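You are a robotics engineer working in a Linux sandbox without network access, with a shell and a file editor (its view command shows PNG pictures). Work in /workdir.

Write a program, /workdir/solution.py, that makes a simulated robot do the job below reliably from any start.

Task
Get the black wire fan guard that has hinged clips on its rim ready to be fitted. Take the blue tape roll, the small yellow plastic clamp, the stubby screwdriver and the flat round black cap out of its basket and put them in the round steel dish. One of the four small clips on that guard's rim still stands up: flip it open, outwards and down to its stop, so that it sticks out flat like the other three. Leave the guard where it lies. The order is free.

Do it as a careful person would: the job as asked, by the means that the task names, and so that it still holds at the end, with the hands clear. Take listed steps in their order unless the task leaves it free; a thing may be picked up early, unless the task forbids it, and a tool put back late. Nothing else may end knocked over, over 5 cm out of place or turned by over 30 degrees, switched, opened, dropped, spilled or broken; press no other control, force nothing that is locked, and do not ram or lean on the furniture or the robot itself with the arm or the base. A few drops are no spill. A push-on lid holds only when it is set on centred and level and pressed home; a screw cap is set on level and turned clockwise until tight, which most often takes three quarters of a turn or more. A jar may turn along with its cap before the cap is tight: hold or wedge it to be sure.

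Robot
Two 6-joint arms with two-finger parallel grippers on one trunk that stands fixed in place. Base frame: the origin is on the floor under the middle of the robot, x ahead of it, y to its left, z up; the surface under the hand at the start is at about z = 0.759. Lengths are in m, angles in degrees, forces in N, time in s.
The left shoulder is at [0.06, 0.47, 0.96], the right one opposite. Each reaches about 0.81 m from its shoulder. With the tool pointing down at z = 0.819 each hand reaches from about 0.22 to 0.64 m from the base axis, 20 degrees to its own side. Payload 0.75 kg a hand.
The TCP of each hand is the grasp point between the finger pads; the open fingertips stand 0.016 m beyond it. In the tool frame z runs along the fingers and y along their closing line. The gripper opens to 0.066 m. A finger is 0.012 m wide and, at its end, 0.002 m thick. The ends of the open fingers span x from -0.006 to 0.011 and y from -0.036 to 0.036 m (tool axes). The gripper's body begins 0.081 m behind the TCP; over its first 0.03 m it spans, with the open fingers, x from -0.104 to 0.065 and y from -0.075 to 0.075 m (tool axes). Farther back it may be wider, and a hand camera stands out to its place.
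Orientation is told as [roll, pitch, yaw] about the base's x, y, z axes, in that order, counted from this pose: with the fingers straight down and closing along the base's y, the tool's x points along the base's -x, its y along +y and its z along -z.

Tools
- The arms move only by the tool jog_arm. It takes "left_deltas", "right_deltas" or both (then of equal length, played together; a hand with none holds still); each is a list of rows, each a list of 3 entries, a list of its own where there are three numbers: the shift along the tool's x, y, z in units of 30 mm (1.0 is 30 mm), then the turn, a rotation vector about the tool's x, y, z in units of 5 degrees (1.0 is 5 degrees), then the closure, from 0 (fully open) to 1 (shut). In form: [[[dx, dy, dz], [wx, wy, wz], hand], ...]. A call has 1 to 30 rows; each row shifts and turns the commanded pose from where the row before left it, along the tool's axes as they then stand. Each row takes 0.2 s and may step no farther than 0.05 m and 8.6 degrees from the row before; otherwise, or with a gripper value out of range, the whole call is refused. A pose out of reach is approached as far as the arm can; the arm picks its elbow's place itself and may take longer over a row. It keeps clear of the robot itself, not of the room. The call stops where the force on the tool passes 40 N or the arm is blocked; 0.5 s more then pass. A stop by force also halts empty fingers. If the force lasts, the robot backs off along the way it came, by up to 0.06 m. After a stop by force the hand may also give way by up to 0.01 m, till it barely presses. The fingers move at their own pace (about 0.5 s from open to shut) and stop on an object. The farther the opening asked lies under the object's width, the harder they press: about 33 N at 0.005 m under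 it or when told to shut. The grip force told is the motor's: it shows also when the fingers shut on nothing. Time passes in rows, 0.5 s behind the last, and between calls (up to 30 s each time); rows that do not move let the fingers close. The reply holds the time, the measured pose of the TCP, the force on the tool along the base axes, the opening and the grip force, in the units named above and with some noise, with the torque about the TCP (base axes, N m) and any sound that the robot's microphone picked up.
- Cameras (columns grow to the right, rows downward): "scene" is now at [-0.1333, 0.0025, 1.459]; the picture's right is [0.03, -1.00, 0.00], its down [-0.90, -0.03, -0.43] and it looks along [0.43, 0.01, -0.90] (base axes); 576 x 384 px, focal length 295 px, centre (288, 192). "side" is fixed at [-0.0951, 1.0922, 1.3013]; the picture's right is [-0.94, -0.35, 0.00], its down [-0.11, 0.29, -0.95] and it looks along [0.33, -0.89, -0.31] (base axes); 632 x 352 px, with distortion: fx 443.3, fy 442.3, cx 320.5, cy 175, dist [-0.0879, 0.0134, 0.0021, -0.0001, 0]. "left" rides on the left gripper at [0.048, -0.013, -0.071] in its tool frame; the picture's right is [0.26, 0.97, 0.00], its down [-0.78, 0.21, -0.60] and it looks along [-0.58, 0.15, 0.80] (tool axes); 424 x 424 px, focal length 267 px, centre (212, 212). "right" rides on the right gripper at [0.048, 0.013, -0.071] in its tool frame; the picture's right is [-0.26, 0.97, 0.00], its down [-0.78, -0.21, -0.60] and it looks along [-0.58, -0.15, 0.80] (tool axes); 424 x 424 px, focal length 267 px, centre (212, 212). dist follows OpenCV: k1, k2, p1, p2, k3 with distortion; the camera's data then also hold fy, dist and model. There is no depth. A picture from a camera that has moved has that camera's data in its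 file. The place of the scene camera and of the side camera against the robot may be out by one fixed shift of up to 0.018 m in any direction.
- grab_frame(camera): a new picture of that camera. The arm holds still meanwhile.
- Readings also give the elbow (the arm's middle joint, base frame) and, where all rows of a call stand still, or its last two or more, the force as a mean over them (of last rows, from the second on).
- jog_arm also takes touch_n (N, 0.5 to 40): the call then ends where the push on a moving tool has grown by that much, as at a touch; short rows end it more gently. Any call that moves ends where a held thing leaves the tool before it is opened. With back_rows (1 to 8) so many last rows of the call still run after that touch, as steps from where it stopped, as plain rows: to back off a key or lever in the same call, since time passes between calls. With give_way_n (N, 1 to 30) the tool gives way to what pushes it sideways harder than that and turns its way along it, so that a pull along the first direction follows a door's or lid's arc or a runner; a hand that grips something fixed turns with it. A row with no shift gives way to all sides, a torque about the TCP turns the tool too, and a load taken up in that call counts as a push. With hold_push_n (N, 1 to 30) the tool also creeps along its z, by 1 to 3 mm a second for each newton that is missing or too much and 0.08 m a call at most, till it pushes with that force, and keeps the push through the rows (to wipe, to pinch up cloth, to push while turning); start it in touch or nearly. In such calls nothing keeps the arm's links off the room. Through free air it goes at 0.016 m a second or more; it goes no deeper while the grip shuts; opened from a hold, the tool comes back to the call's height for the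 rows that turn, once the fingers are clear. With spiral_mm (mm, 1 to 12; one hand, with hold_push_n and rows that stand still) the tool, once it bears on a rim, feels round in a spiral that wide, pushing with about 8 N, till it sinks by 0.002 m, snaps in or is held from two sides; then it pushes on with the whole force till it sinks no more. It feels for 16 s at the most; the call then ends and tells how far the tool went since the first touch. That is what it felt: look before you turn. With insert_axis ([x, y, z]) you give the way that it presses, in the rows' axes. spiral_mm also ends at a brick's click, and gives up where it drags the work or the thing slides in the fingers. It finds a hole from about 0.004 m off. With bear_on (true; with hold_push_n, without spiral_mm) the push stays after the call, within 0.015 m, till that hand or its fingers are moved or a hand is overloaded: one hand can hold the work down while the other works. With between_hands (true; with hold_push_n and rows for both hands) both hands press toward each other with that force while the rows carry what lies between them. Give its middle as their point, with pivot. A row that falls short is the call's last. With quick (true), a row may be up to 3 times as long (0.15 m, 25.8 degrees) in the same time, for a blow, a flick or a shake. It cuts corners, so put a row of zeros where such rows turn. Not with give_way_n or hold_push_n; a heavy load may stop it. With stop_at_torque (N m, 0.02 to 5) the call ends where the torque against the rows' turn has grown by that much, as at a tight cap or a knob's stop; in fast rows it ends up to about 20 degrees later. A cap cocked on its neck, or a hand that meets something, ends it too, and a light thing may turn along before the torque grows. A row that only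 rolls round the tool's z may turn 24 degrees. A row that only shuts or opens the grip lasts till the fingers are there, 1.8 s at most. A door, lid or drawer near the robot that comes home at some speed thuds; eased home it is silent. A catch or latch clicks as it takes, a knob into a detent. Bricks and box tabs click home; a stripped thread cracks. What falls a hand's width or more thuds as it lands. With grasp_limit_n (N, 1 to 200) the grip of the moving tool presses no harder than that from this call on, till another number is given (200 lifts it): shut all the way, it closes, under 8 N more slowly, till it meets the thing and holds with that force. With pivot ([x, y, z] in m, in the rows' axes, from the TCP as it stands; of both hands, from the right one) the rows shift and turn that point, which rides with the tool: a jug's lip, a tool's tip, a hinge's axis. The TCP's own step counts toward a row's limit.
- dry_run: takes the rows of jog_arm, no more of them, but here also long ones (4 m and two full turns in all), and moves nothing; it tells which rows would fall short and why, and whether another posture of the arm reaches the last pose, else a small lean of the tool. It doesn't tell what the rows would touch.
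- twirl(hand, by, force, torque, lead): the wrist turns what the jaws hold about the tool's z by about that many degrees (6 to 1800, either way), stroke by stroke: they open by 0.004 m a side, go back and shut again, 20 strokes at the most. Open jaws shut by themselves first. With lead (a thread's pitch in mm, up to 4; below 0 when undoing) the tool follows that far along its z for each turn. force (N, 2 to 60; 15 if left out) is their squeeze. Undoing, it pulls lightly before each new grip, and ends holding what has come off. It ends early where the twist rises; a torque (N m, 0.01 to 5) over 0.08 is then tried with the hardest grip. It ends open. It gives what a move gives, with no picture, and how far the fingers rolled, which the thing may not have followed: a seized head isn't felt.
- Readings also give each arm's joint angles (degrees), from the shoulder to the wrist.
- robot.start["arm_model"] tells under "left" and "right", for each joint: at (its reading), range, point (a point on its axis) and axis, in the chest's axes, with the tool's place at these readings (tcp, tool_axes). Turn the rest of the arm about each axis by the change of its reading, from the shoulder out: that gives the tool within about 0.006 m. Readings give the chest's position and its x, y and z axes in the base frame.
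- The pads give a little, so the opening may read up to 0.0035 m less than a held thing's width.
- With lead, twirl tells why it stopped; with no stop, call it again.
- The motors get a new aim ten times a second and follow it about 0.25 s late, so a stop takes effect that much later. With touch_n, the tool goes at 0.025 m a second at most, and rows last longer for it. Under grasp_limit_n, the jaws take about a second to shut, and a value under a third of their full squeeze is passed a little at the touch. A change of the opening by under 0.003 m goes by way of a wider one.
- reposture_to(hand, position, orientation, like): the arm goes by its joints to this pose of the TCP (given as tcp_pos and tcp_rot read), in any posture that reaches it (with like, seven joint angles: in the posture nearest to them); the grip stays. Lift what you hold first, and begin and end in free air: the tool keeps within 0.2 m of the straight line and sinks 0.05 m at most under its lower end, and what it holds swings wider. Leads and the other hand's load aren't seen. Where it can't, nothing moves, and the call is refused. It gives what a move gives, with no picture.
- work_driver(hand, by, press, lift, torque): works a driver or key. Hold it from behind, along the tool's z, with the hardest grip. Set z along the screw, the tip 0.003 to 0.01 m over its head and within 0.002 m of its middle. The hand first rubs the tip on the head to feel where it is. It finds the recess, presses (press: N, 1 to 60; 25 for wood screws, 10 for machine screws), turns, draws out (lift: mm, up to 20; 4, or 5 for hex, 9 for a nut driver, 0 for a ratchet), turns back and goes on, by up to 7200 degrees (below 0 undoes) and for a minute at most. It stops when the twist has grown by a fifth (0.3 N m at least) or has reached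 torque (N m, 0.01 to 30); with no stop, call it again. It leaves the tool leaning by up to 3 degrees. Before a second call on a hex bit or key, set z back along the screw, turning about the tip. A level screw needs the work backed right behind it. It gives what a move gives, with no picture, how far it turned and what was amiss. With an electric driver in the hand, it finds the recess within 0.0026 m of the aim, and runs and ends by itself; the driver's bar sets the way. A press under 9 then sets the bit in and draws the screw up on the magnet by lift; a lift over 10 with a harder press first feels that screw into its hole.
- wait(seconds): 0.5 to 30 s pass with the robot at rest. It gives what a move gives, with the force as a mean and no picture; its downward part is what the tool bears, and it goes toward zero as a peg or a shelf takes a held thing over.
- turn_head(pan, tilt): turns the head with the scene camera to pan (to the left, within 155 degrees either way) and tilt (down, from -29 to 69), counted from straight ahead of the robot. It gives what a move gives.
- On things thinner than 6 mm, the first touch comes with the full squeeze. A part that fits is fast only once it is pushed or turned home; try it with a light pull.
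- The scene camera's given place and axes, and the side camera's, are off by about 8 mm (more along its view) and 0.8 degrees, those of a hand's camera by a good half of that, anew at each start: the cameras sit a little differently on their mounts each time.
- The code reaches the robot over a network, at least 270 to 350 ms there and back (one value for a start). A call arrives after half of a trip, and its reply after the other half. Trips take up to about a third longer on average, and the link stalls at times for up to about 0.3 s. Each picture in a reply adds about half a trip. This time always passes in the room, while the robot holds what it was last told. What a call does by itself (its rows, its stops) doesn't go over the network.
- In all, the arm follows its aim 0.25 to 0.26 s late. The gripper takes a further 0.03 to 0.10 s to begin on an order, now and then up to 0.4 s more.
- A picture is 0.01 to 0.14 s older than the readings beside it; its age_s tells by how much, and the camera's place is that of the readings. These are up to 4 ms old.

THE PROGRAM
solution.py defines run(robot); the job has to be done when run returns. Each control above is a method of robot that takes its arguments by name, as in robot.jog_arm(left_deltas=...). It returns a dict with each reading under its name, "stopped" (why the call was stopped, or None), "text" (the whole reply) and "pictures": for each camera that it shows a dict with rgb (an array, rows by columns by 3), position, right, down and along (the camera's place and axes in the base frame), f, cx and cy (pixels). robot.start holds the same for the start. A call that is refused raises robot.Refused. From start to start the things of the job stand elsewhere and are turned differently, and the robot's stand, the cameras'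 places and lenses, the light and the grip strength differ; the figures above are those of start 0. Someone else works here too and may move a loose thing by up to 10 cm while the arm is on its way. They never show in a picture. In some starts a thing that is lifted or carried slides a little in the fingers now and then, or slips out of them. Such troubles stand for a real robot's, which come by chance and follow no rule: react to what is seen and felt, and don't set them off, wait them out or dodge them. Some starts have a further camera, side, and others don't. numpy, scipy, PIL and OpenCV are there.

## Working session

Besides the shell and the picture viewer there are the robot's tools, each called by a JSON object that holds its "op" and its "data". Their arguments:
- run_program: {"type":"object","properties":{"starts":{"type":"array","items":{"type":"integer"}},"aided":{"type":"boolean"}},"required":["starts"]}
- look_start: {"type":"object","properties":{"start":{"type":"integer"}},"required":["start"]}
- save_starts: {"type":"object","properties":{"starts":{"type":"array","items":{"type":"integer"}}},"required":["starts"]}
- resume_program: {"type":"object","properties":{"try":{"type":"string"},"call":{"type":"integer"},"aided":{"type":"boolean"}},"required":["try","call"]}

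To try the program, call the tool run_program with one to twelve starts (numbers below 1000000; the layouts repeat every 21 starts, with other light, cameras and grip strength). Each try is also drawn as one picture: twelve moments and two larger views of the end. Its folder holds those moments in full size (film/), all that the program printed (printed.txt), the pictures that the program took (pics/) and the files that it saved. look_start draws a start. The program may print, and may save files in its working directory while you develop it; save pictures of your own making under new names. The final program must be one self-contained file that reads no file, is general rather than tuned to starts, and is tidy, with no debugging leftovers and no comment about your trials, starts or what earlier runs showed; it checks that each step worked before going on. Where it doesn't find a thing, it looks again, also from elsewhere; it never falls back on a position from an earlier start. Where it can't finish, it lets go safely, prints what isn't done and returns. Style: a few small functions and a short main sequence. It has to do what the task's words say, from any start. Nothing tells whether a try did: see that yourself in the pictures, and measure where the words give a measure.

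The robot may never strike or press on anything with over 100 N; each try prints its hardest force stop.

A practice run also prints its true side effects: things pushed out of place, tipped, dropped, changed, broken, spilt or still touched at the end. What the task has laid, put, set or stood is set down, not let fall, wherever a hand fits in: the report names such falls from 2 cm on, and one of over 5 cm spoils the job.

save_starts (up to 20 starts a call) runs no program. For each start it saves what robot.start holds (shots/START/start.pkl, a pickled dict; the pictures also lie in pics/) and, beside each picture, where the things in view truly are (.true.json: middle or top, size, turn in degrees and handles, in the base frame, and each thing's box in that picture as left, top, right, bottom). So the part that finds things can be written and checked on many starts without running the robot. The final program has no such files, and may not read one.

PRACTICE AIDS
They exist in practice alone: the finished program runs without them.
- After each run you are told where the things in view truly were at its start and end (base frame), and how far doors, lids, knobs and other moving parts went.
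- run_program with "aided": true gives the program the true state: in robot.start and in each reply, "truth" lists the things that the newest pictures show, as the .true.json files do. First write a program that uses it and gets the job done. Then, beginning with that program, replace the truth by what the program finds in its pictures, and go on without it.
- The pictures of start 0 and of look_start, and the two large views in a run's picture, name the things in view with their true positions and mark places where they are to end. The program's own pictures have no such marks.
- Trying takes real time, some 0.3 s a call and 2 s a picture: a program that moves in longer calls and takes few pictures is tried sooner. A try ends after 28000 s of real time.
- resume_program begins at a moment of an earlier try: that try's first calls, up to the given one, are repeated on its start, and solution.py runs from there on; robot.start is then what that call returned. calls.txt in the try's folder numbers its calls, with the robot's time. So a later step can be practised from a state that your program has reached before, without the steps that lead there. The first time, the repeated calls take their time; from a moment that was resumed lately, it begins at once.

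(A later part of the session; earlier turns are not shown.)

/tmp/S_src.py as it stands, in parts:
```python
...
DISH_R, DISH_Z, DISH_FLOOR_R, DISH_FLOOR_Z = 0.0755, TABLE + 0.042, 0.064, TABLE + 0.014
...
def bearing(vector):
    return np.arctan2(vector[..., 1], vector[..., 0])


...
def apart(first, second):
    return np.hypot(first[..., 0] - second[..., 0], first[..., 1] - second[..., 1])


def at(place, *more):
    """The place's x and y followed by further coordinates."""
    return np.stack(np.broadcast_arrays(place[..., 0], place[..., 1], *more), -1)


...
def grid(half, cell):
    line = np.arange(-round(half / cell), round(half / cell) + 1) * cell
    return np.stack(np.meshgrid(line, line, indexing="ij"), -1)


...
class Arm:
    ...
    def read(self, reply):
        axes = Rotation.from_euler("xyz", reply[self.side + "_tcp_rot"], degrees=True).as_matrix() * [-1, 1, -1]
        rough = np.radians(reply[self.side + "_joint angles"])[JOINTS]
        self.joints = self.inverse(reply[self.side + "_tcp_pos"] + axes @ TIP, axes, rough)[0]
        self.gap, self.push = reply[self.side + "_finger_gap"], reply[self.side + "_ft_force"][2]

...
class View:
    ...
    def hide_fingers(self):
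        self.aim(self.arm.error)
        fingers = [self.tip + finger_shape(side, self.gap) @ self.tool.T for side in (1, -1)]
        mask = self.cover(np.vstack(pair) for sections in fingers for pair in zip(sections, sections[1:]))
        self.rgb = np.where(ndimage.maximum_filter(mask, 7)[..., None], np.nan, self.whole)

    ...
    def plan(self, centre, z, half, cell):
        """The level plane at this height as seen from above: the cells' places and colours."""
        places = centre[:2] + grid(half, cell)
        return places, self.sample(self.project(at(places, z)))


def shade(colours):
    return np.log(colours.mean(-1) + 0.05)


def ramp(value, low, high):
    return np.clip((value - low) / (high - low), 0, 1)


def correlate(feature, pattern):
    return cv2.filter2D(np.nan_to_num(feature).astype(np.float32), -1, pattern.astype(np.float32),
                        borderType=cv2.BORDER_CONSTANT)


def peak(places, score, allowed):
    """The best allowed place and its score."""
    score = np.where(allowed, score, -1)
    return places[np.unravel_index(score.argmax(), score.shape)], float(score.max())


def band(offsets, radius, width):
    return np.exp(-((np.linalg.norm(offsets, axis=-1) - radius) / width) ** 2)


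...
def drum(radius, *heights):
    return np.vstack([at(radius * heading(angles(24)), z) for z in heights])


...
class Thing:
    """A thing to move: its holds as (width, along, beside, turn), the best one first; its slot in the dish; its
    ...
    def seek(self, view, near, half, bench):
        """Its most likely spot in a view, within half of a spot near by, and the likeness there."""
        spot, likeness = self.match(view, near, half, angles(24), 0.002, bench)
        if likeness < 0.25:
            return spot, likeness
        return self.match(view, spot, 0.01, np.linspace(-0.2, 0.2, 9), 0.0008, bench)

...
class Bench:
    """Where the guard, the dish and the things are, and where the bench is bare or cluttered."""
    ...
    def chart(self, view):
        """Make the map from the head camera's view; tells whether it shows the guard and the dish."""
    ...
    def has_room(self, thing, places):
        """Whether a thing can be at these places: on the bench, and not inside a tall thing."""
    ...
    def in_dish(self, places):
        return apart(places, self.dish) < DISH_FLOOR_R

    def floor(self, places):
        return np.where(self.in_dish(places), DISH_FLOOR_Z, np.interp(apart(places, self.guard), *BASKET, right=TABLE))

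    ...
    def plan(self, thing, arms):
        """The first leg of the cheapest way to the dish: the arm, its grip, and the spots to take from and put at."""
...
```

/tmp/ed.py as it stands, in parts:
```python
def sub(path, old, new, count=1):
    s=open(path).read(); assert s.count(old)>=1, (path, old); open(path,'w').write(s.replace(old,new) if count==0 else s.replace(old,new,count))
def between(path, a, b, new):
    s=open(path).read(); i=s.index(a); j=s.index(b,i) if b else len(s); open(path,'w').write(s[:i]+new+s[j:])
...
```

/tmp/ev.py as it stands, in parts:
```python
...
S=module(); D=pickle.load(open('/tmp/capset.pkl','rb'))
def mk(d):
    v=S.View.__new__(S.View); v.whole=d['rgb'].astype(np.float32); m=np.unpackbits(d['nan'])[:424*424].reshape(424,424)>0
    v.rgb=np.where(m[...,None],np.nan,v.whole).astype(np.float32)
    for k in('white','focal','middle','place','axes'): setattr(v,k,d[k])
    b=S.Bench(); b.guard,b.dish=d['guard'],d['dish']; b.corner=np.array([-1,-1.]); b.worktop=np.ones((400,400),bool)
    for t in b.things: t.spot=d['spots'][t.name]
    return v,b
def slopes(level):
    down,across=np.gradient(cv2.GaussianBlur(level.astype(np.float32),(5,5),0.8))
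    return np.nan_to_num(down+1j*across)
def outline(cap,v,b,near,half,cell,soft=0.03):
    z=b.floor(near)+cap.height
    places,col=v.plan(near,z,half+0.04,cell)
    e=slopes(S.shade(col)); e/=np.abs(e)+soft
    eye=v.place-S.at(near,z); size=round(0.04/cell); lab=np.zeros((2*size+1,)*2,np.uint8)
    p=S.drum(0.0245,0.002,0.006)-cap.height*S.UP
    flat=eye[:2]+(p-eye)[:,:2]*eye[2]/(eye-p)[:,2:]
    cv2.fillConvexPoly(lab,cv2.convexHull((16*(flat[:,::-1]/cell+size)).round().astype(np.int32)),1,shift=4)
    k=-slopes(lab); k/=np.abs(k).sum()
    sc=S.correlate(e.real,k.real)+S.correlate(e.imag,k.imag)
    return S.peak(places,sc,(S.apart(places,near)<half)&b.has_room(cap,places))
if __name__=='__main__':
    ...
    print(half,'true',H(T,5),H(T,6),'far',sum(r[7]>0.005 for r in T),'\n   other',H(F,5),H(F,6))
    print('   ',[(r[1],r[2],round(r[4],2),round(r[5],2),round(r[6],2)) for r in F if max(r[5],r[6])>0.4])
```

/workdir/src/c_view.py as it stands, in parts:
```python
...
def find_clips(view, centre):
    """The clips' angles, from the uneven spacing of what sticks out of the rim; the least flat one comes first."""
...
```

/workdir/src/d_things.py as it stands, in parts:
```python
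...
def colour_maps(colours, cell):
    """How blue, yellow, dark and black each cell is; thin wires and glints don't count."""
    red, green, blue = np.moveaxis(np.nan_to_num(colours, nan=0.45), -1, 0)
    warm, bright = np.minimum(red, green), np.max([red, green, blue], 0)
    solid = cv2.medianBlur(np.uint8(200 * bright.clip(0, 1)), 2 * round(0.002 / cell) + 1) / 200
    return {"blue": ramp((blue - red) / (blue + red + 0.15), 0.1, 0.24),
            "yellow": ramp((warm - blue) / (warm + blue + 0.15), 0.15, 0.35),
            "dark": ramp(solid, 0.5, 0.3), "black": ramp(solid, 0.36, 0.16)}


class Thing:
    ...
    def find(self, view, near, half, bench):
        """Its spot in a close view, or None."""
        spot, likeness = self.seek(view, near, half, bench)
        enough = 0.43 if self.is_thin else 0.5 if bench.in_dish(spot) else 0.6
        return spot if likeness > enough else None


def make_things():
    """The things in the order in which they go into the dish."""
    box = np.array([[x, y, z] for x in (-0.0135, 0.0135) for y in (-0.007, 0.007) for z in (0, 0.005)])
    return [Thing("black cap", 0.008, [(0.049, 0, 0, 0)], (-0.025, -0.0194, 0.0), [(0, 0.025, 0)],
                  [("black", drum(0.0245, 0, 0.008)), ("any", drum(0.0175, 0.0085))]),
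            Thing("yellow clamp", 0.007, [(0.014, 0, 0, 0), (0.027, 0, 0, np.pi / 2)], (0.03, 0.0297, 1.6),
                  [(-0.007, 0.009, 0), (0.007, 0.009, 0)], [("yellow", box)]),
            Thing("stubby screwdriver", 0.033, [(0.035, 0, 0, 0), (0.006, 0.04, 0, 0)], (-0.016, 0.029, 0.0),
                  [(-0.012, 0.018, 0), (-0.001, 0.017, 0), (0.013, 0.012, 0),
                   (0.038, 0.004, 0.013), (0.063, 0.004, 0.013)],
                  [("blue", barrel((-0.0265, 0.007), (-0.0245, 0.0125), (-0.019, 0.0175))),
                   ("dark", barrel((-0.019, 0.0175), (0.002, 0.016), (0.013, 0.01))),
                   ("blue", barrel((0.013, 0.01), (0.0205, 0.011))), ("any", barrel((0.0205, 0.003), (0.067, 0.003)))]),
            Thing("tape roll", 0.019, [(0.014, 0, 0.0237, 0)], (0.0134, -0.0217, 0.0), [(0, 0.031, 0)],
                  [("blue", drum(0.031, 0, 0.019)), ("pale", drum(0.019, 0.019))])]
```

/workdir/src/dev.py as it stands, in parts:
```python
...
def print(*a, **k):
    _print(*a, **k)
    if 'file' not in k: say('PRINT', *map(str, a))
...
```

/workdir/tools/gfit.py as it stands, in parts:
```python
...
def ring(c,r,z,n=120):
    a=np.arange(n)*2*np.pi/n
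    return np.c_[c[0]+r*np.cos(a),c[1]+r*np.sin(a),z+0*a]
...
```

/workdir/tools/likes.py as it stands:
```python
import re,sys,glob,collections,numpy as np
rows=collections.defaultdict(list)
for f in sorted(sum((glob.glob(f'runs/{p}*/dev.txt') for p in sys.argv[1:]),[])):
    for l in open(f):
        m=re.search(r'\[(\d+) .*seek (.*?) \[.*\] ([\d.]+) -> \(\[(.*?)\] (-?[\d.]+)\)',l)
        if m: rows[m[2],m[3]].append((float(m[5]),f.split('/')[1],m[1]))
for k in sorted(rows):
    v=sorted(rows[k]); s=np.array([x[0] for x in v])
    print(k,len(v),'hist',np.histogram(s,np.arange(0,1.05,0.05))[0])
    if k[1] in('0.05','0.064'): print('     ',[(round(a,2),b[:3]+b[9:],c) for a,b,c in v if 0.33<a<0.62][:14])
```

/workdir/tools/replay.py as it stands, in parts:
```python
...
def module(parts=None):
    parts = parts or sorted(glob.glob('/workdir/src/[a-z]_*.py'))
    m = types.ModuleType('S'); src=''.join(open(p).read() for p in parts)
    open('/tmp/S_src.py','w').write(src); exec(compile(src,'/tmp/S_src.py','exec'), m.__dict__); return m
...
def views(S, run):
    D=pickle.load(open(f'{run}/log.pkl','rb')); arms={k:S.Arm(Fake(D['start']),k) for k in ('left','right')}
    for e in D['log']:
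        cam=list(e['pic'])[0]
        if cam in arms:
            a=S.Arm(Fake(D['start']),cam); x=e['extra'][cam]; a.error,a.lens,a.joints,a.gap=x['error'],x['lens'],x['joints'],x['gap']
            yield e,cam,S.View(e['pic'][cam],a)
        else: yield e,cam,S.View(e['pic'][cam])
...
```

View /tmp/a.png

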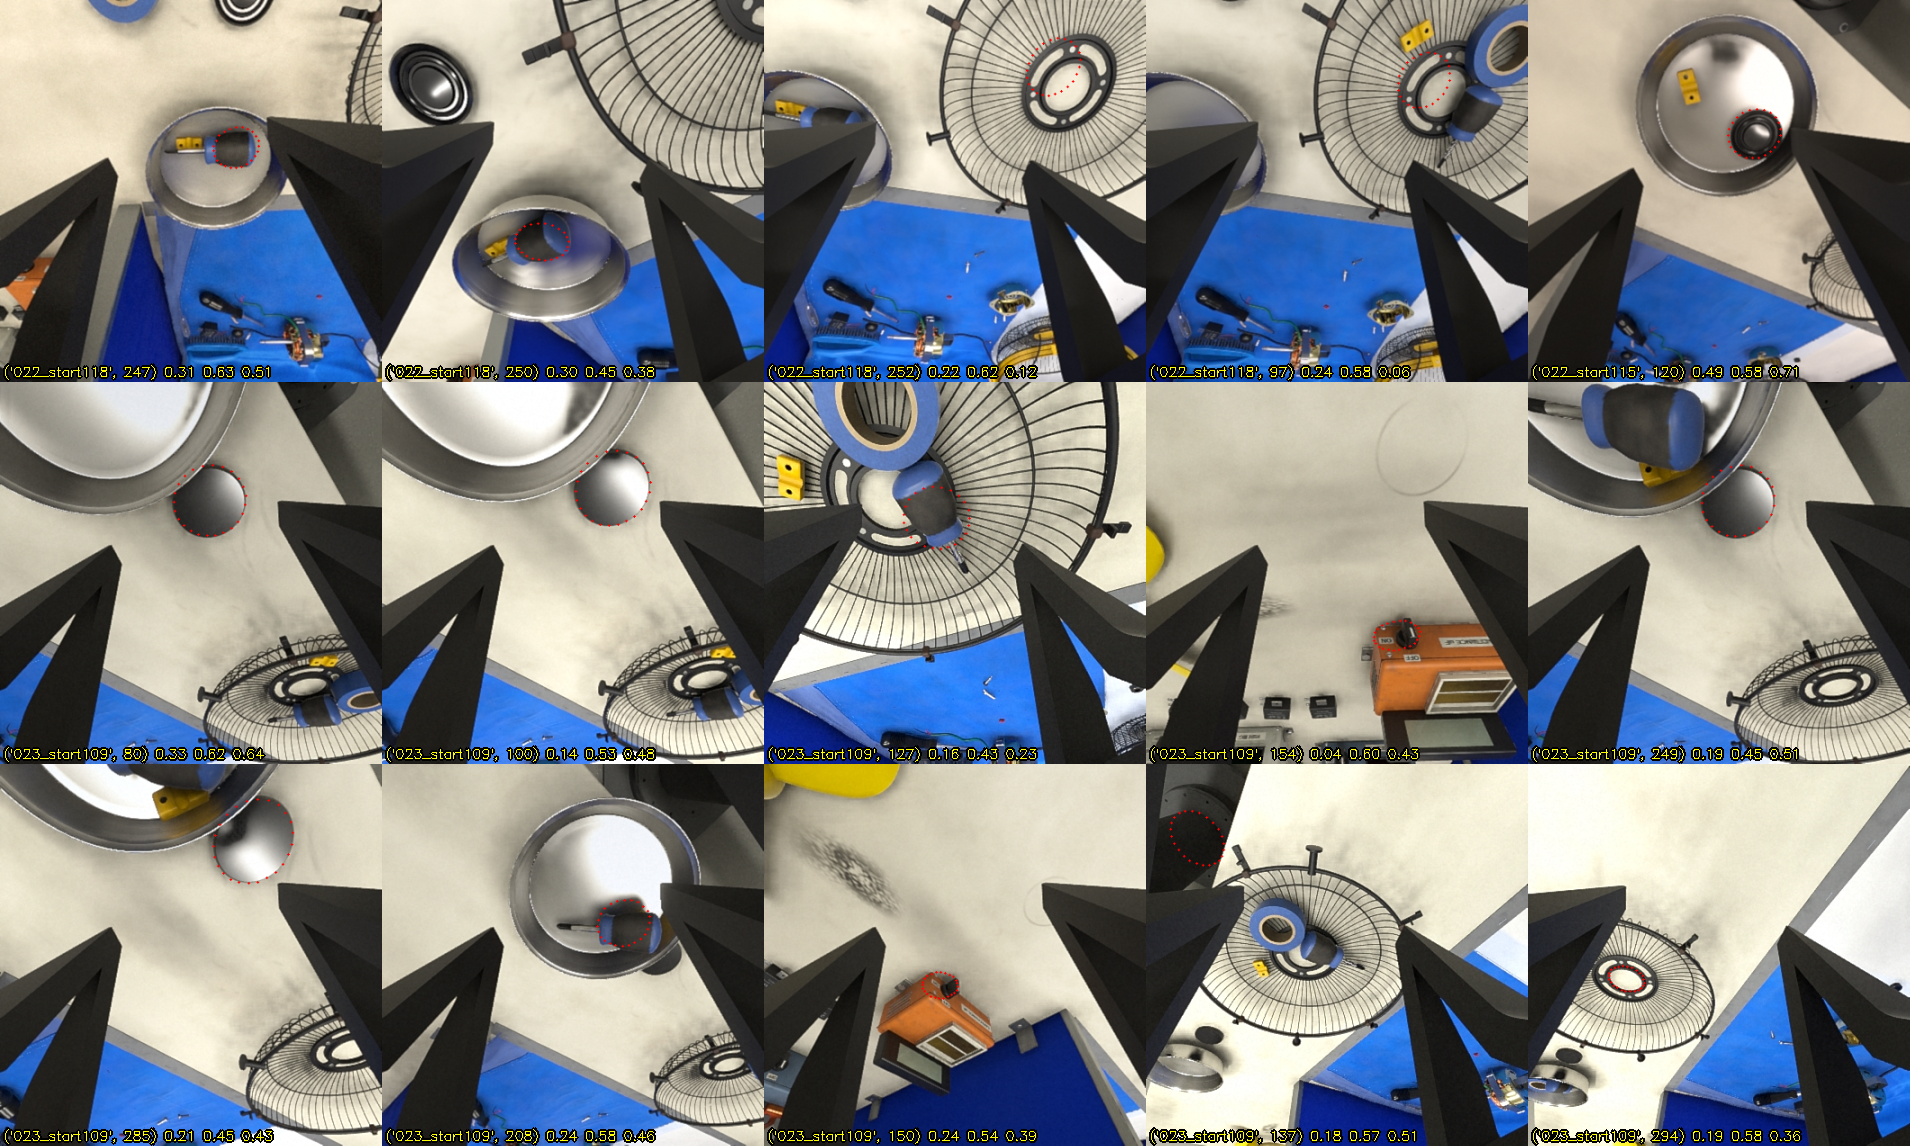

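```bash
cd /workdir && export OMP_NUM_THREADS=1 && python3 - <<'E'
s=open('/tmp/ev.py').read()
s=s.replace("""    sc=S.correlate(e.real,k.real)+S.correlate(e.imag,k.imag)
""","""    sc=0
    for p in PW:
        ee=np.abs(e)*np.exp(1j*p*np.angle(e)); kk=np.abs(k)*np.exp(1j*p*np.angle(k))
        sc=sc+(S.correlate(ee.real,kk.real)+S.correlate(ee.imag,kk.imag))/len(PW)
""").replace("def slopes","PW=eval(sys.argv[1]) if len(sys.argv)>1 else (1,2)\ndef slopes").replace("max(r[5],r[6])>0.4","r[6]>0.33").replace("[(r[1],r[2],round(r[4],2),round(r[5],2),round(r[6],2))","[(r[1][9:],r[2],round(r[5],2),round(r[6],2))")
open('/tmp/ev.py','w').write(s)
E
python3 /tmp/ev.py "(1,2)" | sed 's/np.float64//g' & python3 /tmp/ev.py "(1,2,3,4)" > /tmp/o2; wait; cat /tmp/o2
```

```text
0.05 true [ 0  0  0  0  0  1 32 16 41  0] [ 0  0  0  0  0  2 24 23 40  1] far 0 
   other [0 0 4 3 8 3 0 0 0 0] [0 4 1 4 5 3 1 0 0 0]
    [('118', 250, 0.44, 0.39), ('118', 326, 0.42, 0.38), ('109', 80, 0.59, 0.65), ('109', 100, 0.51, 0.52), ('109', 116, 0.38, 0.41), ('109', 154, 0.49, 0.33), ('109', 249, 0.49, 0.56), ('109', 269, 0.38, 0.44), ('109', 285, 0.44, 0.46), ('109', 321, 0.48, 0.34), ('109', 338, 0.52, 0.56), ('109', 358, 0.36, 0.42), ('109', 374, 0.43, 0.49)]
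0.064 true [  0   0   0   0   0   4   9  11 101   0] [  0   0   0   0   0   8   0  11 106   0] far 0 
   other [ 0  3 34 18  1  0  1  0  0  0] [ 6 32 15  2  1  0  0  1  0  0]
    [('115', 120, 0.61, 0.7), ('109', 208, 0.49, 0.42)]
0.16 true [2 0 0 0 1 1 3 0 0 0] [2 0 0 0 0 2 3 0 0 0] far 2 
   other [ 0  6 29 54 10 12  3  6  0  0] [ 0 25 51 25  5  6  2  5  1  0]
    [('118', 247, 0.54, 0.43), ('118', 323, 0.56, 0.44), ('109', 95, 0.55, 0.6), ('109', 97, 0.77, 0.75), ('109', 102, 0.49, 0.37), ('109', 104, 0.58, 0.65), ('109', 113, 0.74, 0.76), ('109', 137, 0.47, 0.46), ('109', 254, 0.35, 0.33), ('109', 261, 0.36, 0.36), ('109', 264, 0.5, 0.57), ('109', 266, 0.76, 0.8), ('109', 273, 0.51, 0.58), ('109', 282, 0.76, 0.75), ('109', 294, 0.62, 0.51), ('109', 302, 0.35, 0.34), ('109', 304, 0.5, 0.46), ('109', 343, 0.36, 0.34), ('109', 350, 0.38, 0.36), ('109', 353, 0.5, 0.57), ('109', 355, 0.76, 0.79), ('109', 362, 0.52, 0.62), ('109', 371, 0.75, 0.7), ('109', 383, 0.59, 0.51), ('109', 391, 0.37, 0.36), ('109', 393, 0.52, 0.46)]
0.05 true [ 0  0  0  0  2 33 14  1 40  0] [ 0  0  0  0  2 18 29 15 26  0] far 0 
   other [0 3 4 7 4 0 0 0 0 0] [0 4 3 6 4 1 0 0 0 0]
    [('118', 250, 0.36, 0.33), ('109', 80, 0.47, 0.56), ('109', 100, 0.4, 0.45), ('109', 116, 0.32, 0.34), ('109', 249, 0.41, 0.49), ('109', 269, 0.32, 0.39), ('109', 285, 0.36, 0.39), ('109', 338, 0.43, 0.5), ('109', 358, 0.3, 0.36), ('109', 374, 0.35, 0.42)]
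0.064 true [ 0  0  0  0  8  1 11 87 18  0] [ 0  0  0  0  8  0  2 50 65  0] far 0 
   other [ 0 13 42  1  0  1  0  0  0  0] [15 35  5  1  0  0  1  0  0  0]
    [('115', 120, 0.56, 0.64)]
0.16 true [2 0 0 0 2 3 0 0 0 0] [2 0 0 0 2 3 0 0 0 0] far 2 
   other [ 0 27 59 15  9  4  6  0  0  0] [ 9 37 53  6  3  7  3  2  0  0]
    [('109', 95, 0.48, 0.56), ('109', 97, 0.69, 0.67), ('109', 104, 0.51, 0.58), ('109', 113, 0.65, 0.67), ('109', 137, 0.31, 0.37), ('109', 264, 0.44, 0.52), ('109', 266, 0.67, 0.73), ('109', 273, 0.47, 0.53), ('109', 282, 0.65, 0.63), ('109', 294, 0.53, 0.45), ('109', 304, 0.44, 0.41), ('109', 353, 0.44, 0.54), ('109', 355, 0.68, 0.72), ('109', 362, 0.48, 0.56), ('109', 371, 0.65, 0.6), ('109', 383, 0.48, 0.43), ('109', 393, 0.46, 0.39)]
```

```bash
cd /workdir && export OMP_NUM_THREADS=1 && cat > /tmp/ev3.py <<'E'
import sys; sys.path.insert(0,'/tmp')
args=sys.argv[1:]; sys.argv=sys.argv[:1]
from ev import *
W0,Z0,SOFT=map(float,args)
def circle_fit(colours, cell, radius, width, order):
    down, across = np.gradient(cv2.GaussianBlur(S.shade(colours), (5, 5), 0.8))
    edges=np.nan_to_num(down+1j*across)
    edges=np.exp(1j*order*np.angle(edges))*(1-1/(1+np.abs(edges/SOFT)**2))
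    off=S.grid(radius+0.01,cell); ring=S.band(off,radius,width); sp=ring*np.exp(1j*order*S.bearing(off))
    return (S.correlate(edges.real,sp.real)+S.correlate(edges.imag,sp.imag))/ring.sum()
def outl(cap,v,b,near,half,cell):
    places,col=v.plan(near,b.floor(near)+Z0,half+0.04,cell)
    sc=sum(circle_fit(col,cell,0.0248,W0+cell,o) for o in(1,2))/2
    return S.peak(places,sc,(S.apart(places,near)<half)&b.has_room(cap,places))
R=[]
for i,d in enumerate(D):
    v,b=mk(d); cap=b.things[0]; near,half=d['near'],d['half']
    p,s=outl(cap,v,b,near,half,0.002); p2,s2=outl(cap,v,b,p,0.01,0.0008)
    up=d['run']=='023_start109' and d['n']>66 and S.apart(p2,np.array([0.30,-0.033]))<0.012
    R.append((i,d['run'],d['n'],half,d['like'],s,s2,S.apart(p2,d['spot']),p2,up))
H=lambda L,k:np.histogram([r[k] for r in L],np.arange(0,1.05,0.1))[0]
for half in (0.05,0.064,0.16):
    T=[r for r in R if r[3]==half and r[4]>0.48]; F=[r for r in R if r[3]==half and r[4]<=0.48 and not r[9]]; U=[r for r in R if r[3]==half and r[9]]
    print(half,'true',H(T,5),H(T,6),'diff mm',np.percentile([r[7]*1e3 for r in T],[50,90,100]).round(1),'\n   other',H(F,5),H(F,6),[(r[1][9:],r[2],round(r[6],2)) for r in F if r[6]>0.38])
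    print('   up',[(r[2],round(r[6],2)) for r in U])
E
python3 /tmp/ev3.py 0 0.004 0.03 > /tmp/o1 & python3 /tmp/ev3.py 0.001 0.004 0.03 > /tmp/o2; wait; cat /tmp/o1 /tmp/o2
```

```text
0.05 true [ 0  0  0  0  0  0  2 20 26 42] [ 0  0  0  0  0  0  0  1 34 55] diff mm [2.1 4.2 5.1] 
   other [0 0 2 2 6 0 0 0 0 0] [0 1 3 5 0 1 0 0 0 0] [('109', 154, 0.4), ('109', 269, 0.55), ('109', 410, 0.39)]
   up [(80, 0.77), (100, 0.63), (116, 0.44), (249, 0.7), (285, 0.56), (338, 0.69), (358, 0.53), (374, 0.59)]
0.064 true [  0   0   0   0   0   0   1  11   8 106] [ 0  0  0  0  0  0  8  0 23 95] diff mm [1.4 2.3 5.1] 
   other [ 0  3 27 20  5  1  0  0  0  0] [ 3 33 14  5  1  0  0  0  0  0] [('109', 208, 0.43)]
   up []
0.16 true [2 0 0 0 0 1 1 2 1 0] [2 0 0 0 0 1 0 2 2 0] diff mm [ 4.6 64.1 65.2] 
   other [ 0  0 16 57 21 10  1  3  3  0] [ 3 18 30 48  5  4  1  2  0  0] [('118', 247, 0.52), ('118', 323, 0.54), ('109', 102, 0.44), ('109', 113, 0.67), ('109', 137, 0.56), ('109', 150, 0.38), ('109', 261, 0.41), ('109', 282, 0.72), ('109', 294, 0.39), ('109', 304, 0.51), ('109', 350, 0.4), ('109', 371, 0.73), ('109', 383, 0.42), ('109', 391, 0.39), ('109', 393, 0.5)]
   up [(95, 0.75), (97, 0.95), (104, 0.77), (264, 0.7), (266, 0.93), (273, 0.71), (353, 0.71), (355, 0.95), (362, 0.73)]
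0.05 true [ 0  0  0  0  0  0 15 29 16 30] [ 0  0  0  0  0  0  5 36 20 29] diff mm [1.3 3.2 4.5] 
   other [0 0 4 0 6 0 0 0 0 0] [0 1 3 5 1 0 0 0 0 0] [('109', 269, 0.43)]
   up [(80, 0.59), (100, 0.48), (116, 0.35), (249, 0.54), (285, 0.41), (338, 0.54), (358, 0.41), (374, 0.44)]
0.064 true [ 0  0  0  0  0  0  8 11 55 52] [ 0  0  0  0  0  7  1 14 67 37] diff mm [1.3 1.9 4.8] 
   other [ 0  5 30 16  4  1  0  0  0  0] [ 4 39  9  3  1  0  0  0  0  0] [('109', 208, 0.4)]
   up []
0.16 true [2 0 0 0 0 2 0 3 0 0] [2 0 0 0 0 1 2 2 0 0] diff mm [  4.6  73.5 116.9] 
   other [ 0  1 25 51 21  6  5  2  0  0] [ 2 29 40 30  7  0  3  0  0  0] [('118', 247, 0.49), ('118', 323, 0.5), ('109', 102, 0.41), ('109', 113, 0.62), ('109', 137, 0.47), ('109', 282, 0.66), ('109', 294, 0.39), ('109', 304, 0.43), ('109', 371, 0.66), ('109', 383, 0.42), ('109', 393, 0.42)]
   up [(95, 0.61), (97, 0.78), (104, 0.61), (264, 0.55), (266, 0.77), (273, 0.57), (353, 0.56), (355, 0.78), (362, 0.58)]
```

```bash
cd /workdir && export OMP_NUM_THREADS=1 && python3 tools/likes.py 021 022 015 | cut -c1-260; python3 - <<'E'
exec(open('/workdir/tools/ed.py').read())
import shutil; shutil.copytree('/workdir/src','/workdir/old/src_023',dirs_exist_ok=True)
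between(C,'def spot_dish(','def find_clips(','''def circle_fit(colours, cell, radius, width, order):
    """How well edges follow a circle round each cell, per length in sight; order 1 asks for a darker inside."""
    down, across = np.gradient(cv2.GaussianBlur(shade(colours), (5, 5), 0.8))
    edges, offsets = np.nan_to_num(down + 1j * across), grid(radius + 0.01, cell)
    edges = np.exp(1j * order * np.angle(edges)) * (1 - 1 / (1 + np.abs(edges / 0.03) ** 2))
    ring = band(offsets, radius, width)
    spokes = ring * np.exp(1j * order * bearing(offsets))
    fit = correlate(edges.real, spokes.real) + correlate(edges.imag, spokes.imag)
    return fit / ring.sum(), correlate(np.isfinite(down + across), ring) / ring.sum()


def spot_dish(view, near, half, cell):
    """The dish's rim and floor are circles of edges; the score is per length in sight."""
    score = 0
    for radius, z, weight in ((DISH_R, DISH_Z, 0.6), (DISH_FLOOR_R, DISH_FLOOR_Z, 0.4)):
        places, colours = view.plan(near, z, half + 0.085, cell)
        fit, seen = circle_fit(colours, cell, radius, 0.001 + cell, 2)
        score += weight * fit / np.maximum(seen, 0.3)
    return peak(places, score, apart(places, near) < half)


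''')
E
cat tools/ed.py; grep -n "def circle_fit" -A22 src/c_view.py
```

```text
('black cap', '0.05') 79 hist [ 0  0  0  0  0  1  1  0  0  0  0  1  7 16 10 24  7 10  2  0]
      [(0.59, '022116', '27'), (0.61, '01516', '25')]
('black cap', '0.064') 136 hist [22 15  3  0  1  3  0  0  0  1 12  2 10 12  8 17 18  2 10  0]
      [(0.49, '022115', '120'), (0.5, '022114', '396'), (0.51, '022114', '359'), (0.51, '022114', '320'), (0.51, '022114', '470'), (0.51, '022114', '286'), (0.51, '022114', '507'), (0.51, '022115', '71'), (0.52, '022114', '303'), (0.52, '01520', '47'), (0.52, 
('black cap', '0.16') 88 hist [ 3  4 15 17  9  2  2  0  0  0  1  2 15 13  5  0  0  0  0  0]
('black cap', '0.38') 5 hist [0 2 1 0 0 0 0 1 0 1 0 0 0 0 0 0 0 0 0 0]
('stubby screwdriver', '0.05') 136 hist [ 2  0  1  0  1  0  0  0 19  7  3  1  6  1  1  5 14 46 29  0]
      [(0.43, '022114', '219'), (0.43, '021109', '129'), (0.43, '022114', '248'), (0.43, '022114', '514'), (0.43, '022119', '201'), (0.44, '01557', '173'), (0.44, '022114', '162'), (0.44, '022114', '516'), (0.44, '022119', '199'), (0.44, '01557', '175'), (0.44
('stubby screwdriver', '0.064') 135 hist [ 2 12 23  4  5  4  2  0  1  0  1  7  3 10 17 28 15  1  0  0]
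      [(0.34, '022117', '10'), (0.44, '022118', '80'), (0.53, '01555', '206'), (0.56, '022114', '470'), (0.56, '022114', '359'), (0.58, '022114', '433'), (0.59, '022114', '303'), (0.59, '022114', '507'), (0.59, '022114', '286'), (0.6, '022114', '320'), (0.6, '
('stubby screwdriver', '0.16') 68 hist [ 0  0  0  0  0  0  0  0 14 12  0  0  0  0  0  3 38  1  0  0]
('stubby screwdriver', '0.38') 13 hist [0 0 0 0 0 0 0 0 2 0 0 1 2 1 2 5 0 0 0 0]
('tape roll', '0.05') 79 hist [ 0  0  0  0  0  0  0  0  0  0  0  0  0  2  7 18 43  9  0  0]
      []
('tape roll', '0.064') 100 hist [37 14  2  6  6  0  0  0  0  0  0  0  2 10 14  8  1  0  0  0]
      []
('tape roll', '0.16') 89 hist [ 2 10  6  3  1  2  0  0  0  0  0  0  0  0  2 29 33  1  0  0]
('tape roll', '0.38') 2 hist [2 0 0 0 0 0 0 0 0 0 0 0 0 0 0 0 0 0 0 0]
('yellow clamp', '0.05') 74 hist [ 0  0  0  0  0  0  0  0  0  0  0  0  0  0  0  2 17 44 11  0]
      []
('yellow clamp', '0.064') 97 hist [40  0  0  0  0  0  0  0  0  0  0  1  2  8  0  5 33  8  0  0]
      [(0.6, '021109', '120'), (0.61, '021109', '73')]
('yellow clamp', '0.16') 41 hist [ 0  0  1  0  0  0  0  0  2  1  0  2  0  1  3  2 16 12  1  0]
def sub(path, old, new, count=1):
    s=open(path).read(); assert s.count(old)>=1, (path, old); open(path,'w').write(s.replace(old,new) if count==0 else s.replace(old,new,count))
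def between(path, a, b, new):
    s=open(path).read(); i=s.index(a); j=s.index(b,i) if b else len(s); open(path,'w').write(s[:i]+new+s[j:])
A,B,C,D,E,F=['/workdir/src/'+n for n in ('a_head.py','b_arm.py','c_view.py','d_things.py','e_bench.py','f_job.py')]
176:def circle_fit(colours, cell, radius, width, order):
177-    """How well edges follow a circle round each cell, per length in sight; order 1 asks for a darker inside."""
178-    down, across = np.gradient(cv2.GaussianBlur(shade(colours), (5, 5), 0.8))
179-    edges, offsets = np.nan_to_num(down + 1j * across), grid(radius + 0.01, cell)
180-    edges = np.exp(1j * order * np.angle(edges)) * (1 - 1 / (1 + np.abs(edges / 0.03) ** 2))
181-    ring = band(offsets, radius, width)
182-    spokes = ring * np.exp(1j * order * bearing(offsets))
183-    fit = correlate(edges.real, spokes.real) + correlate(edges.imag, spokes.imag)
184-    return fit / ring.sum(), correlate(np.isfinite(down + across), ring) / ring.sum()
185-
186-
187-def spot_dish(view, near, half, cell):
188-    """The dish's rim and floor are circles of edges; the score is per length in sight."""
189-    score = 0
190-    for radius, z, weight in ((DISH_R, DISH_Z, 0.6), (DISH_FLOOR_R, DISH_FLOOR_Z, 0.4)):
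191-        places, colours = view.plan(near, z, half + 0.085, cell)
192-        fit, seen = circle_fit(colours, cell, radius, 0.001 + cell, 2)
193-        score += weight * fit / np.maximum(seen, 0.3)
194-    return peak(places, score, apart(places, near) < half)
195-
196-
197-def find_clips(view, centre):
198-    """The clips' angles, from the uneven spacing of what sticks out of the rim; the least flat one comes first."""
```

```bash
cd /workdir && export OMP_NUM_THREADS=1 && python3 - <<'E'
exec(open('/workdir/tools/ed.py').read())
sub(D,'''def make_things():''','''class Cap(Thing):
    """The cap is known by its outline, since upside down it is a glossy dome that may look pale."""

    def match(self, view, near, half, yaws, cell, bench):
        places, colours = view.plan(near, bench.floor(near) + 0.005, half + self.length + 0.015, cell)
        fit = sum(circle_fit(colours, cell, self.length, cell, order)[0] for order in (1, 2)) / 2
        place, likeness = peak(places, fit, (apart(places, near) < half) & bench.has_room(self, places))
        return at(place, near[2]), likeness


def make_things():''')
sub(D,'''Thing("black cap", 0.008, [(0.049, 0, 0, 0)], (-0.025, -0.0194, 0.0), [(0, 0.025, 0)],
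                  [("black", drum(0.0245, 0, 0.008)), ("any", drum(0.0175, 0.0085))]),''','''Cap("black cap", 0.008, [(0.049, 0, 0, 0)], (-0.025, -0.0194, 0.0), [(0, 0.0248, 0)], []),''')
sub(D,'''            "dark": ramp(solid, 0.5, 0.3), "black": ramp(solid, 0.36, 0.16)}''','''            "dark": ramp(solid, 0.5, 0.3)}''')
sub(D,'How blue, yellow, dark and black each','How blue, yellow and dark each')
sub(D,'''        enough = 0.43 if self.is_thin else 0.5 if bench.in_dish(spot) else 0.6
        return spot if likeness > enough else None''','''        return spot if likeness > (0.5 if self.is_thin or bench.in_dish(spot) else 0.6) else None''')
E
cat > /tmp/ev4.py <<'E'
import sys; sys.path.insert(0,'/workdir/tools')
from replay import *
S=module(); O=module(sorted(glob.glob('/workdir/old/src_023/[a-z]_*.py')))
runs=sorted(glob.glob('/workdir/runs/015*')+glob.glob('/workdir/runs/02[123]*'))[int(sys.argv[1])::2]
for run in runs:
    V=list(views(S,run)); b=S.Bench(); sc=[v for e,c,v in V if c=='scene'][0]
    b.chart(sc)
    loc=[(e,c,v) for e,c,v in V if 'locate' in e['why']][0]; e0=loc[0]
    for t in b.things: t.spot=e0['spots'][t.name]
    cap=b.things[0]; old=O.make_things()[0]; b.dish=e0['dish']; ref=cap.spot; out=''
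    for e,c,v in V:
        if e['n']>e0['n']: break
        if 'calibrate' in e['why']:
            x=e0['extra'][c]
            if not x['error'].any(): continue
            v.arm.lens=x['lens']; v.arm.error=x['error']; v.hide_fingers()
            p,l=cap.seek(v,S.at(b.guard,0.),0.16,b); out+=f' {c[0]}{l:.2f}/{S.apart(p,ref)*1e3:.0f}'
    p,l=cap.seek(sc,S.at((b.guard+b.dish)/2,0.),0.38,b); out+=f'  over {l:.2f}/{S.apart(p,ref)*1e3:.0f}'
    p,l=cap.seek(loc[2],ref,0.05,b); keep=cap.spot; cap.spot=None; q,k=old.seek(loc[2],ref,0.05,b); out+=f' loc {l:.2f} {k:.2f} d {(p-q)[:2].round(4)*1e3}'
    T=e0['truth']
    if T:
        tr=np.array(T['base cap']['centre'][:2])-np.array(T['rear fan guard']['centre'][:2])
        out+=f' err new {np.linalg.norm(p[:2]-b.guard-tr)*1e3:.1f} old {np.linalg.norm(q[:2]-b.guard-tr)*1e3:.1f}'
    print(run[14:],out,flush=True)
E
python3 /tmp/ev4.py 0 > /tmp/o1 & (sleep 2; python3 /tmp/ev4.py 1 > /tmp/o2); wait; cat /tmp/o1 /tmp/o2 | sort
```

```text
015_start16  r0.69/7 r0.72/6 l0.84/4 l0.86/3  over 0.77/4 loc 0.83 0.61 d [ 0.  -1.2] err new 6.3 old 7.1
015_start18  r0.69/1 r0.72/1 l0.83/4 l0.79/3  over 0.22/10 loc 0.80 0.65 d [ 0.  -3.6] err new 3.4 old 1.3
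015_start20  r0.55/5 r0.56/7 l0.85/11 l0.84/8  over 0.72/3 loc 0.84 0.63 d [ 0.  -2.8] err new 6.5 old 5.2
015_start4  r0.63/7 r0.64/6 l0.83/21 l0.53/17  over 0.78/7 loc 0.84 0.74 d [ 0.4 -2. ] err new 9.1 old 8.1
015_start43  r0.69/2 r0.73/2 l0.81/3 l0.86/4  over 0.70/4 loc 0.92 0.76 d [ 0.8 -2. ] err new 2.1 old 0.3
015_start45  r0.65/3 r0.71/2 l0.83/2 l0.66/4  over 0.83/1 loc 0.84 0.68 d [ 0.8 -2. ] err new 2.2 old 3.0
015_start49  r0.69/1 r0.76/2 l0.81/6 l0.64/3  over 0.77/3 loc 0.89 0.79 d [ 0.  -1.2] err new 4.3 old 4.7
015_start52  r0.60/5 r0.60/2 l0.79/3 l0.86/3  over 0.68/2 loc 0.88 0.66 d [ 3.2 -0.4] err new 1.9 old 1.7
015_start55  r0.63/3 r0.63/4 l0.88/3 l0.51/3  over 0.74/3 loc 0.91 0.80 d [ 0.8 -0.4] err new 1.3 old 2.0
015_start57  r0.65/4 r0.69/4 l0.83/11 l0.88/11  over 0.74/1 loc 0.89 0.79 d [ 0.8 -1.2] err new 4.8 old 3.4
015_start6  r0.89/9 r0.93/8  over 0.73/3 loc 0.86 0.63 d [3.2 0.8] err new 7.3 old 4.0
015_start9  r0.63/2 r0.68/1 l0.83/5 l0.87/4  over 0.81/2 loc 0.88 0.64 d [ 0.8 -2. ] err new 2.2 old 0.6
021_start100  r0.59/8 r0.65/6 l0.81/2 l0.73/3  over 0.72/4 loc 0.85 0.68 d [ 0.8 -1.2]
021_start101  r0.65/5 r0.69/4 l0.84/12 l0.85/11  over 0.79/4 loc 0.88 0.74 d [ 0.8 -2. ]
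021_start102  r0.64/3 r0.76/1 l0.86/5 l0.85/5  over 0.13/6 loc 0.81 0.63 d [ 2.8 -1.2]
021_start103  r0.60/4 r0.72/4 l0.81/7 l0.42/6  over 0.68/2 loc 0.90 0.73 d [ 0.8 -1.2]
021_start104  r0.52/3 r0.59/5 l0.84/8 l0.87/7  over 0.75/2 loc 0.87 0.68 d [ 0.8 -2. ]
021_start105  r0.71/3 r0.70/3 l0.82/4 l0.57/2  over 0.78/3 loc 0.92 0.79 d [ 0.  -1.2]
021_start106  r0.62/2 r0.71/1 l0.85/7 l0.80/7  over 0.69/2 loc 0.82 0.81 d [ 0.8 -1.2]
021_start107  r0.61/4 r0.65/2 l0.82/7 l0.77/5  over 0.72/2 loc 0.85 0.67 d [ 0.8 -2.8]
021_start108  r0.67/2 r0.63/1 l0.83/1 l0.37/64  over 0.73/1 loc 0.87 0.68 d [ 0.8 -2. ]
021_start109  r0.59/7 r0.64/8 l0.80/15 l0.78/10  over 0.71/6 loc 0.73 0.69 d [ 1.2 -4. ]
021_start110  r0.70/3 r0.75/3 l0.85/1 l0.85/1  over 0.78/2 loc 0.90 0.75 d [ 0. -2.]
021_start111  r0.86/4 r0.91/3  over 0.80/2 loc 0.88 0.70 d [0.  0.8]
022_start112  r0.64/3 r0.64/1 l0.85/5 l0.86/5  over 0.79/4 loc 0.92 0.77 d [ 0.8 -1.6]
022_start113  r0.71/2 r0.83/1 l0.80/7 l0.65/5  over 0.16/26 loc 0.78 0.65 d [2.8 1.6]
022_start114  r0.63/1 r0.62/1 l0.84/1 l0.84/2  over 0.80/1 loc 0.87 0.69 d [ 0.  -1.6]
022_start115  r0.68/4 r0.70/2 l0.85/6 l0.84/5  over 0.72/0 loc 0.88 0.69 d [ 0. -2.]
022_start116  r0.67/3 r0.64/1 l0.79/10 l0.69/6  over 0.67/4 loc 0.81 0.59 d [ 0.  -1.2]
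022_start117  r0.58/6 r0.60/6 l0.86/4 l0.61/2  over 0.78/5 loc 0.92 0.76 d [ 0.  -1.6]
022_start118  r0.64/7 r0.61/4 l0.83/5 l0.65/7  over 0.76/5 loc 0.92 0.76 d [ 0.8 -1.2]
022_start119  r0.60/4 r0.71/3 l0.83/6 l0.69/5  over 0.71/4 loc 0.89 0.70 d [ 1.2 -2. ]
022_start120  r0.69/2 r0.69/1 l0.83/11 l0.86/10  over 0.65/2 loc 0.84 0.80 d [ 0.8 -0.4]
022_start121  r0.63/7 r0.66/6 l0.83/3 l0.68/1  over 0.79/2 loc 0.84 0.64 d [ 0.  -1.2]
022_start122  r0.62/2 r0.61/2 l0.85/10 l0.84/11  over 0.79/4 loc 0.87 0.77 d [ 0.8 -1.6]
022_start123  r0.67/2 r0.76/2 l0.83/4 l0.88/4  over 0.13/19 loc 0.87 0.64 d [ 3.2 -0.8]
023_start104  r0.52/4 r0.56/5 l0.86/7 l0.89/6  over 0.77/4 loc 0.91 0.65 d [ 2.8 -0.4] err new 6.2 old 3.5
023_start107  r0.61/4 r0.62/3 l0.78/7 l0.80/4  over 0.71/1 loc 0.80 0.67 d [ 0.8 -2. ] err new 5.7 old 3.6
023_start109  r0.61/7 r0.68/7 l0.79/14 l0.78/11  over 0.71/6 loc 0.86 0.74 d [ 0.4 -1.2] err new 13.5 old 12.5
023_start112  r0.62/3 r0.72/1 l0.84/5 l0.79/5  over 0.79/5 loc 0.91 0.78 d [ 0. -2.] err new 4.0 old 4.5
023_start119  r0.62/2 r0.74/3 l0.83/3 l0.72/2  over 0.70/4 loc 0.90 0.69 d [ 0.8 -2. ] err new 5.6 old 3.5
023_start20  r0.46/98 r0.62/6 l0.85/10 l0.88/8  over 0.72/3 loc 0.89 0.62 d [ 3.2 -0.4] err new 7.5 old 4.4
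```

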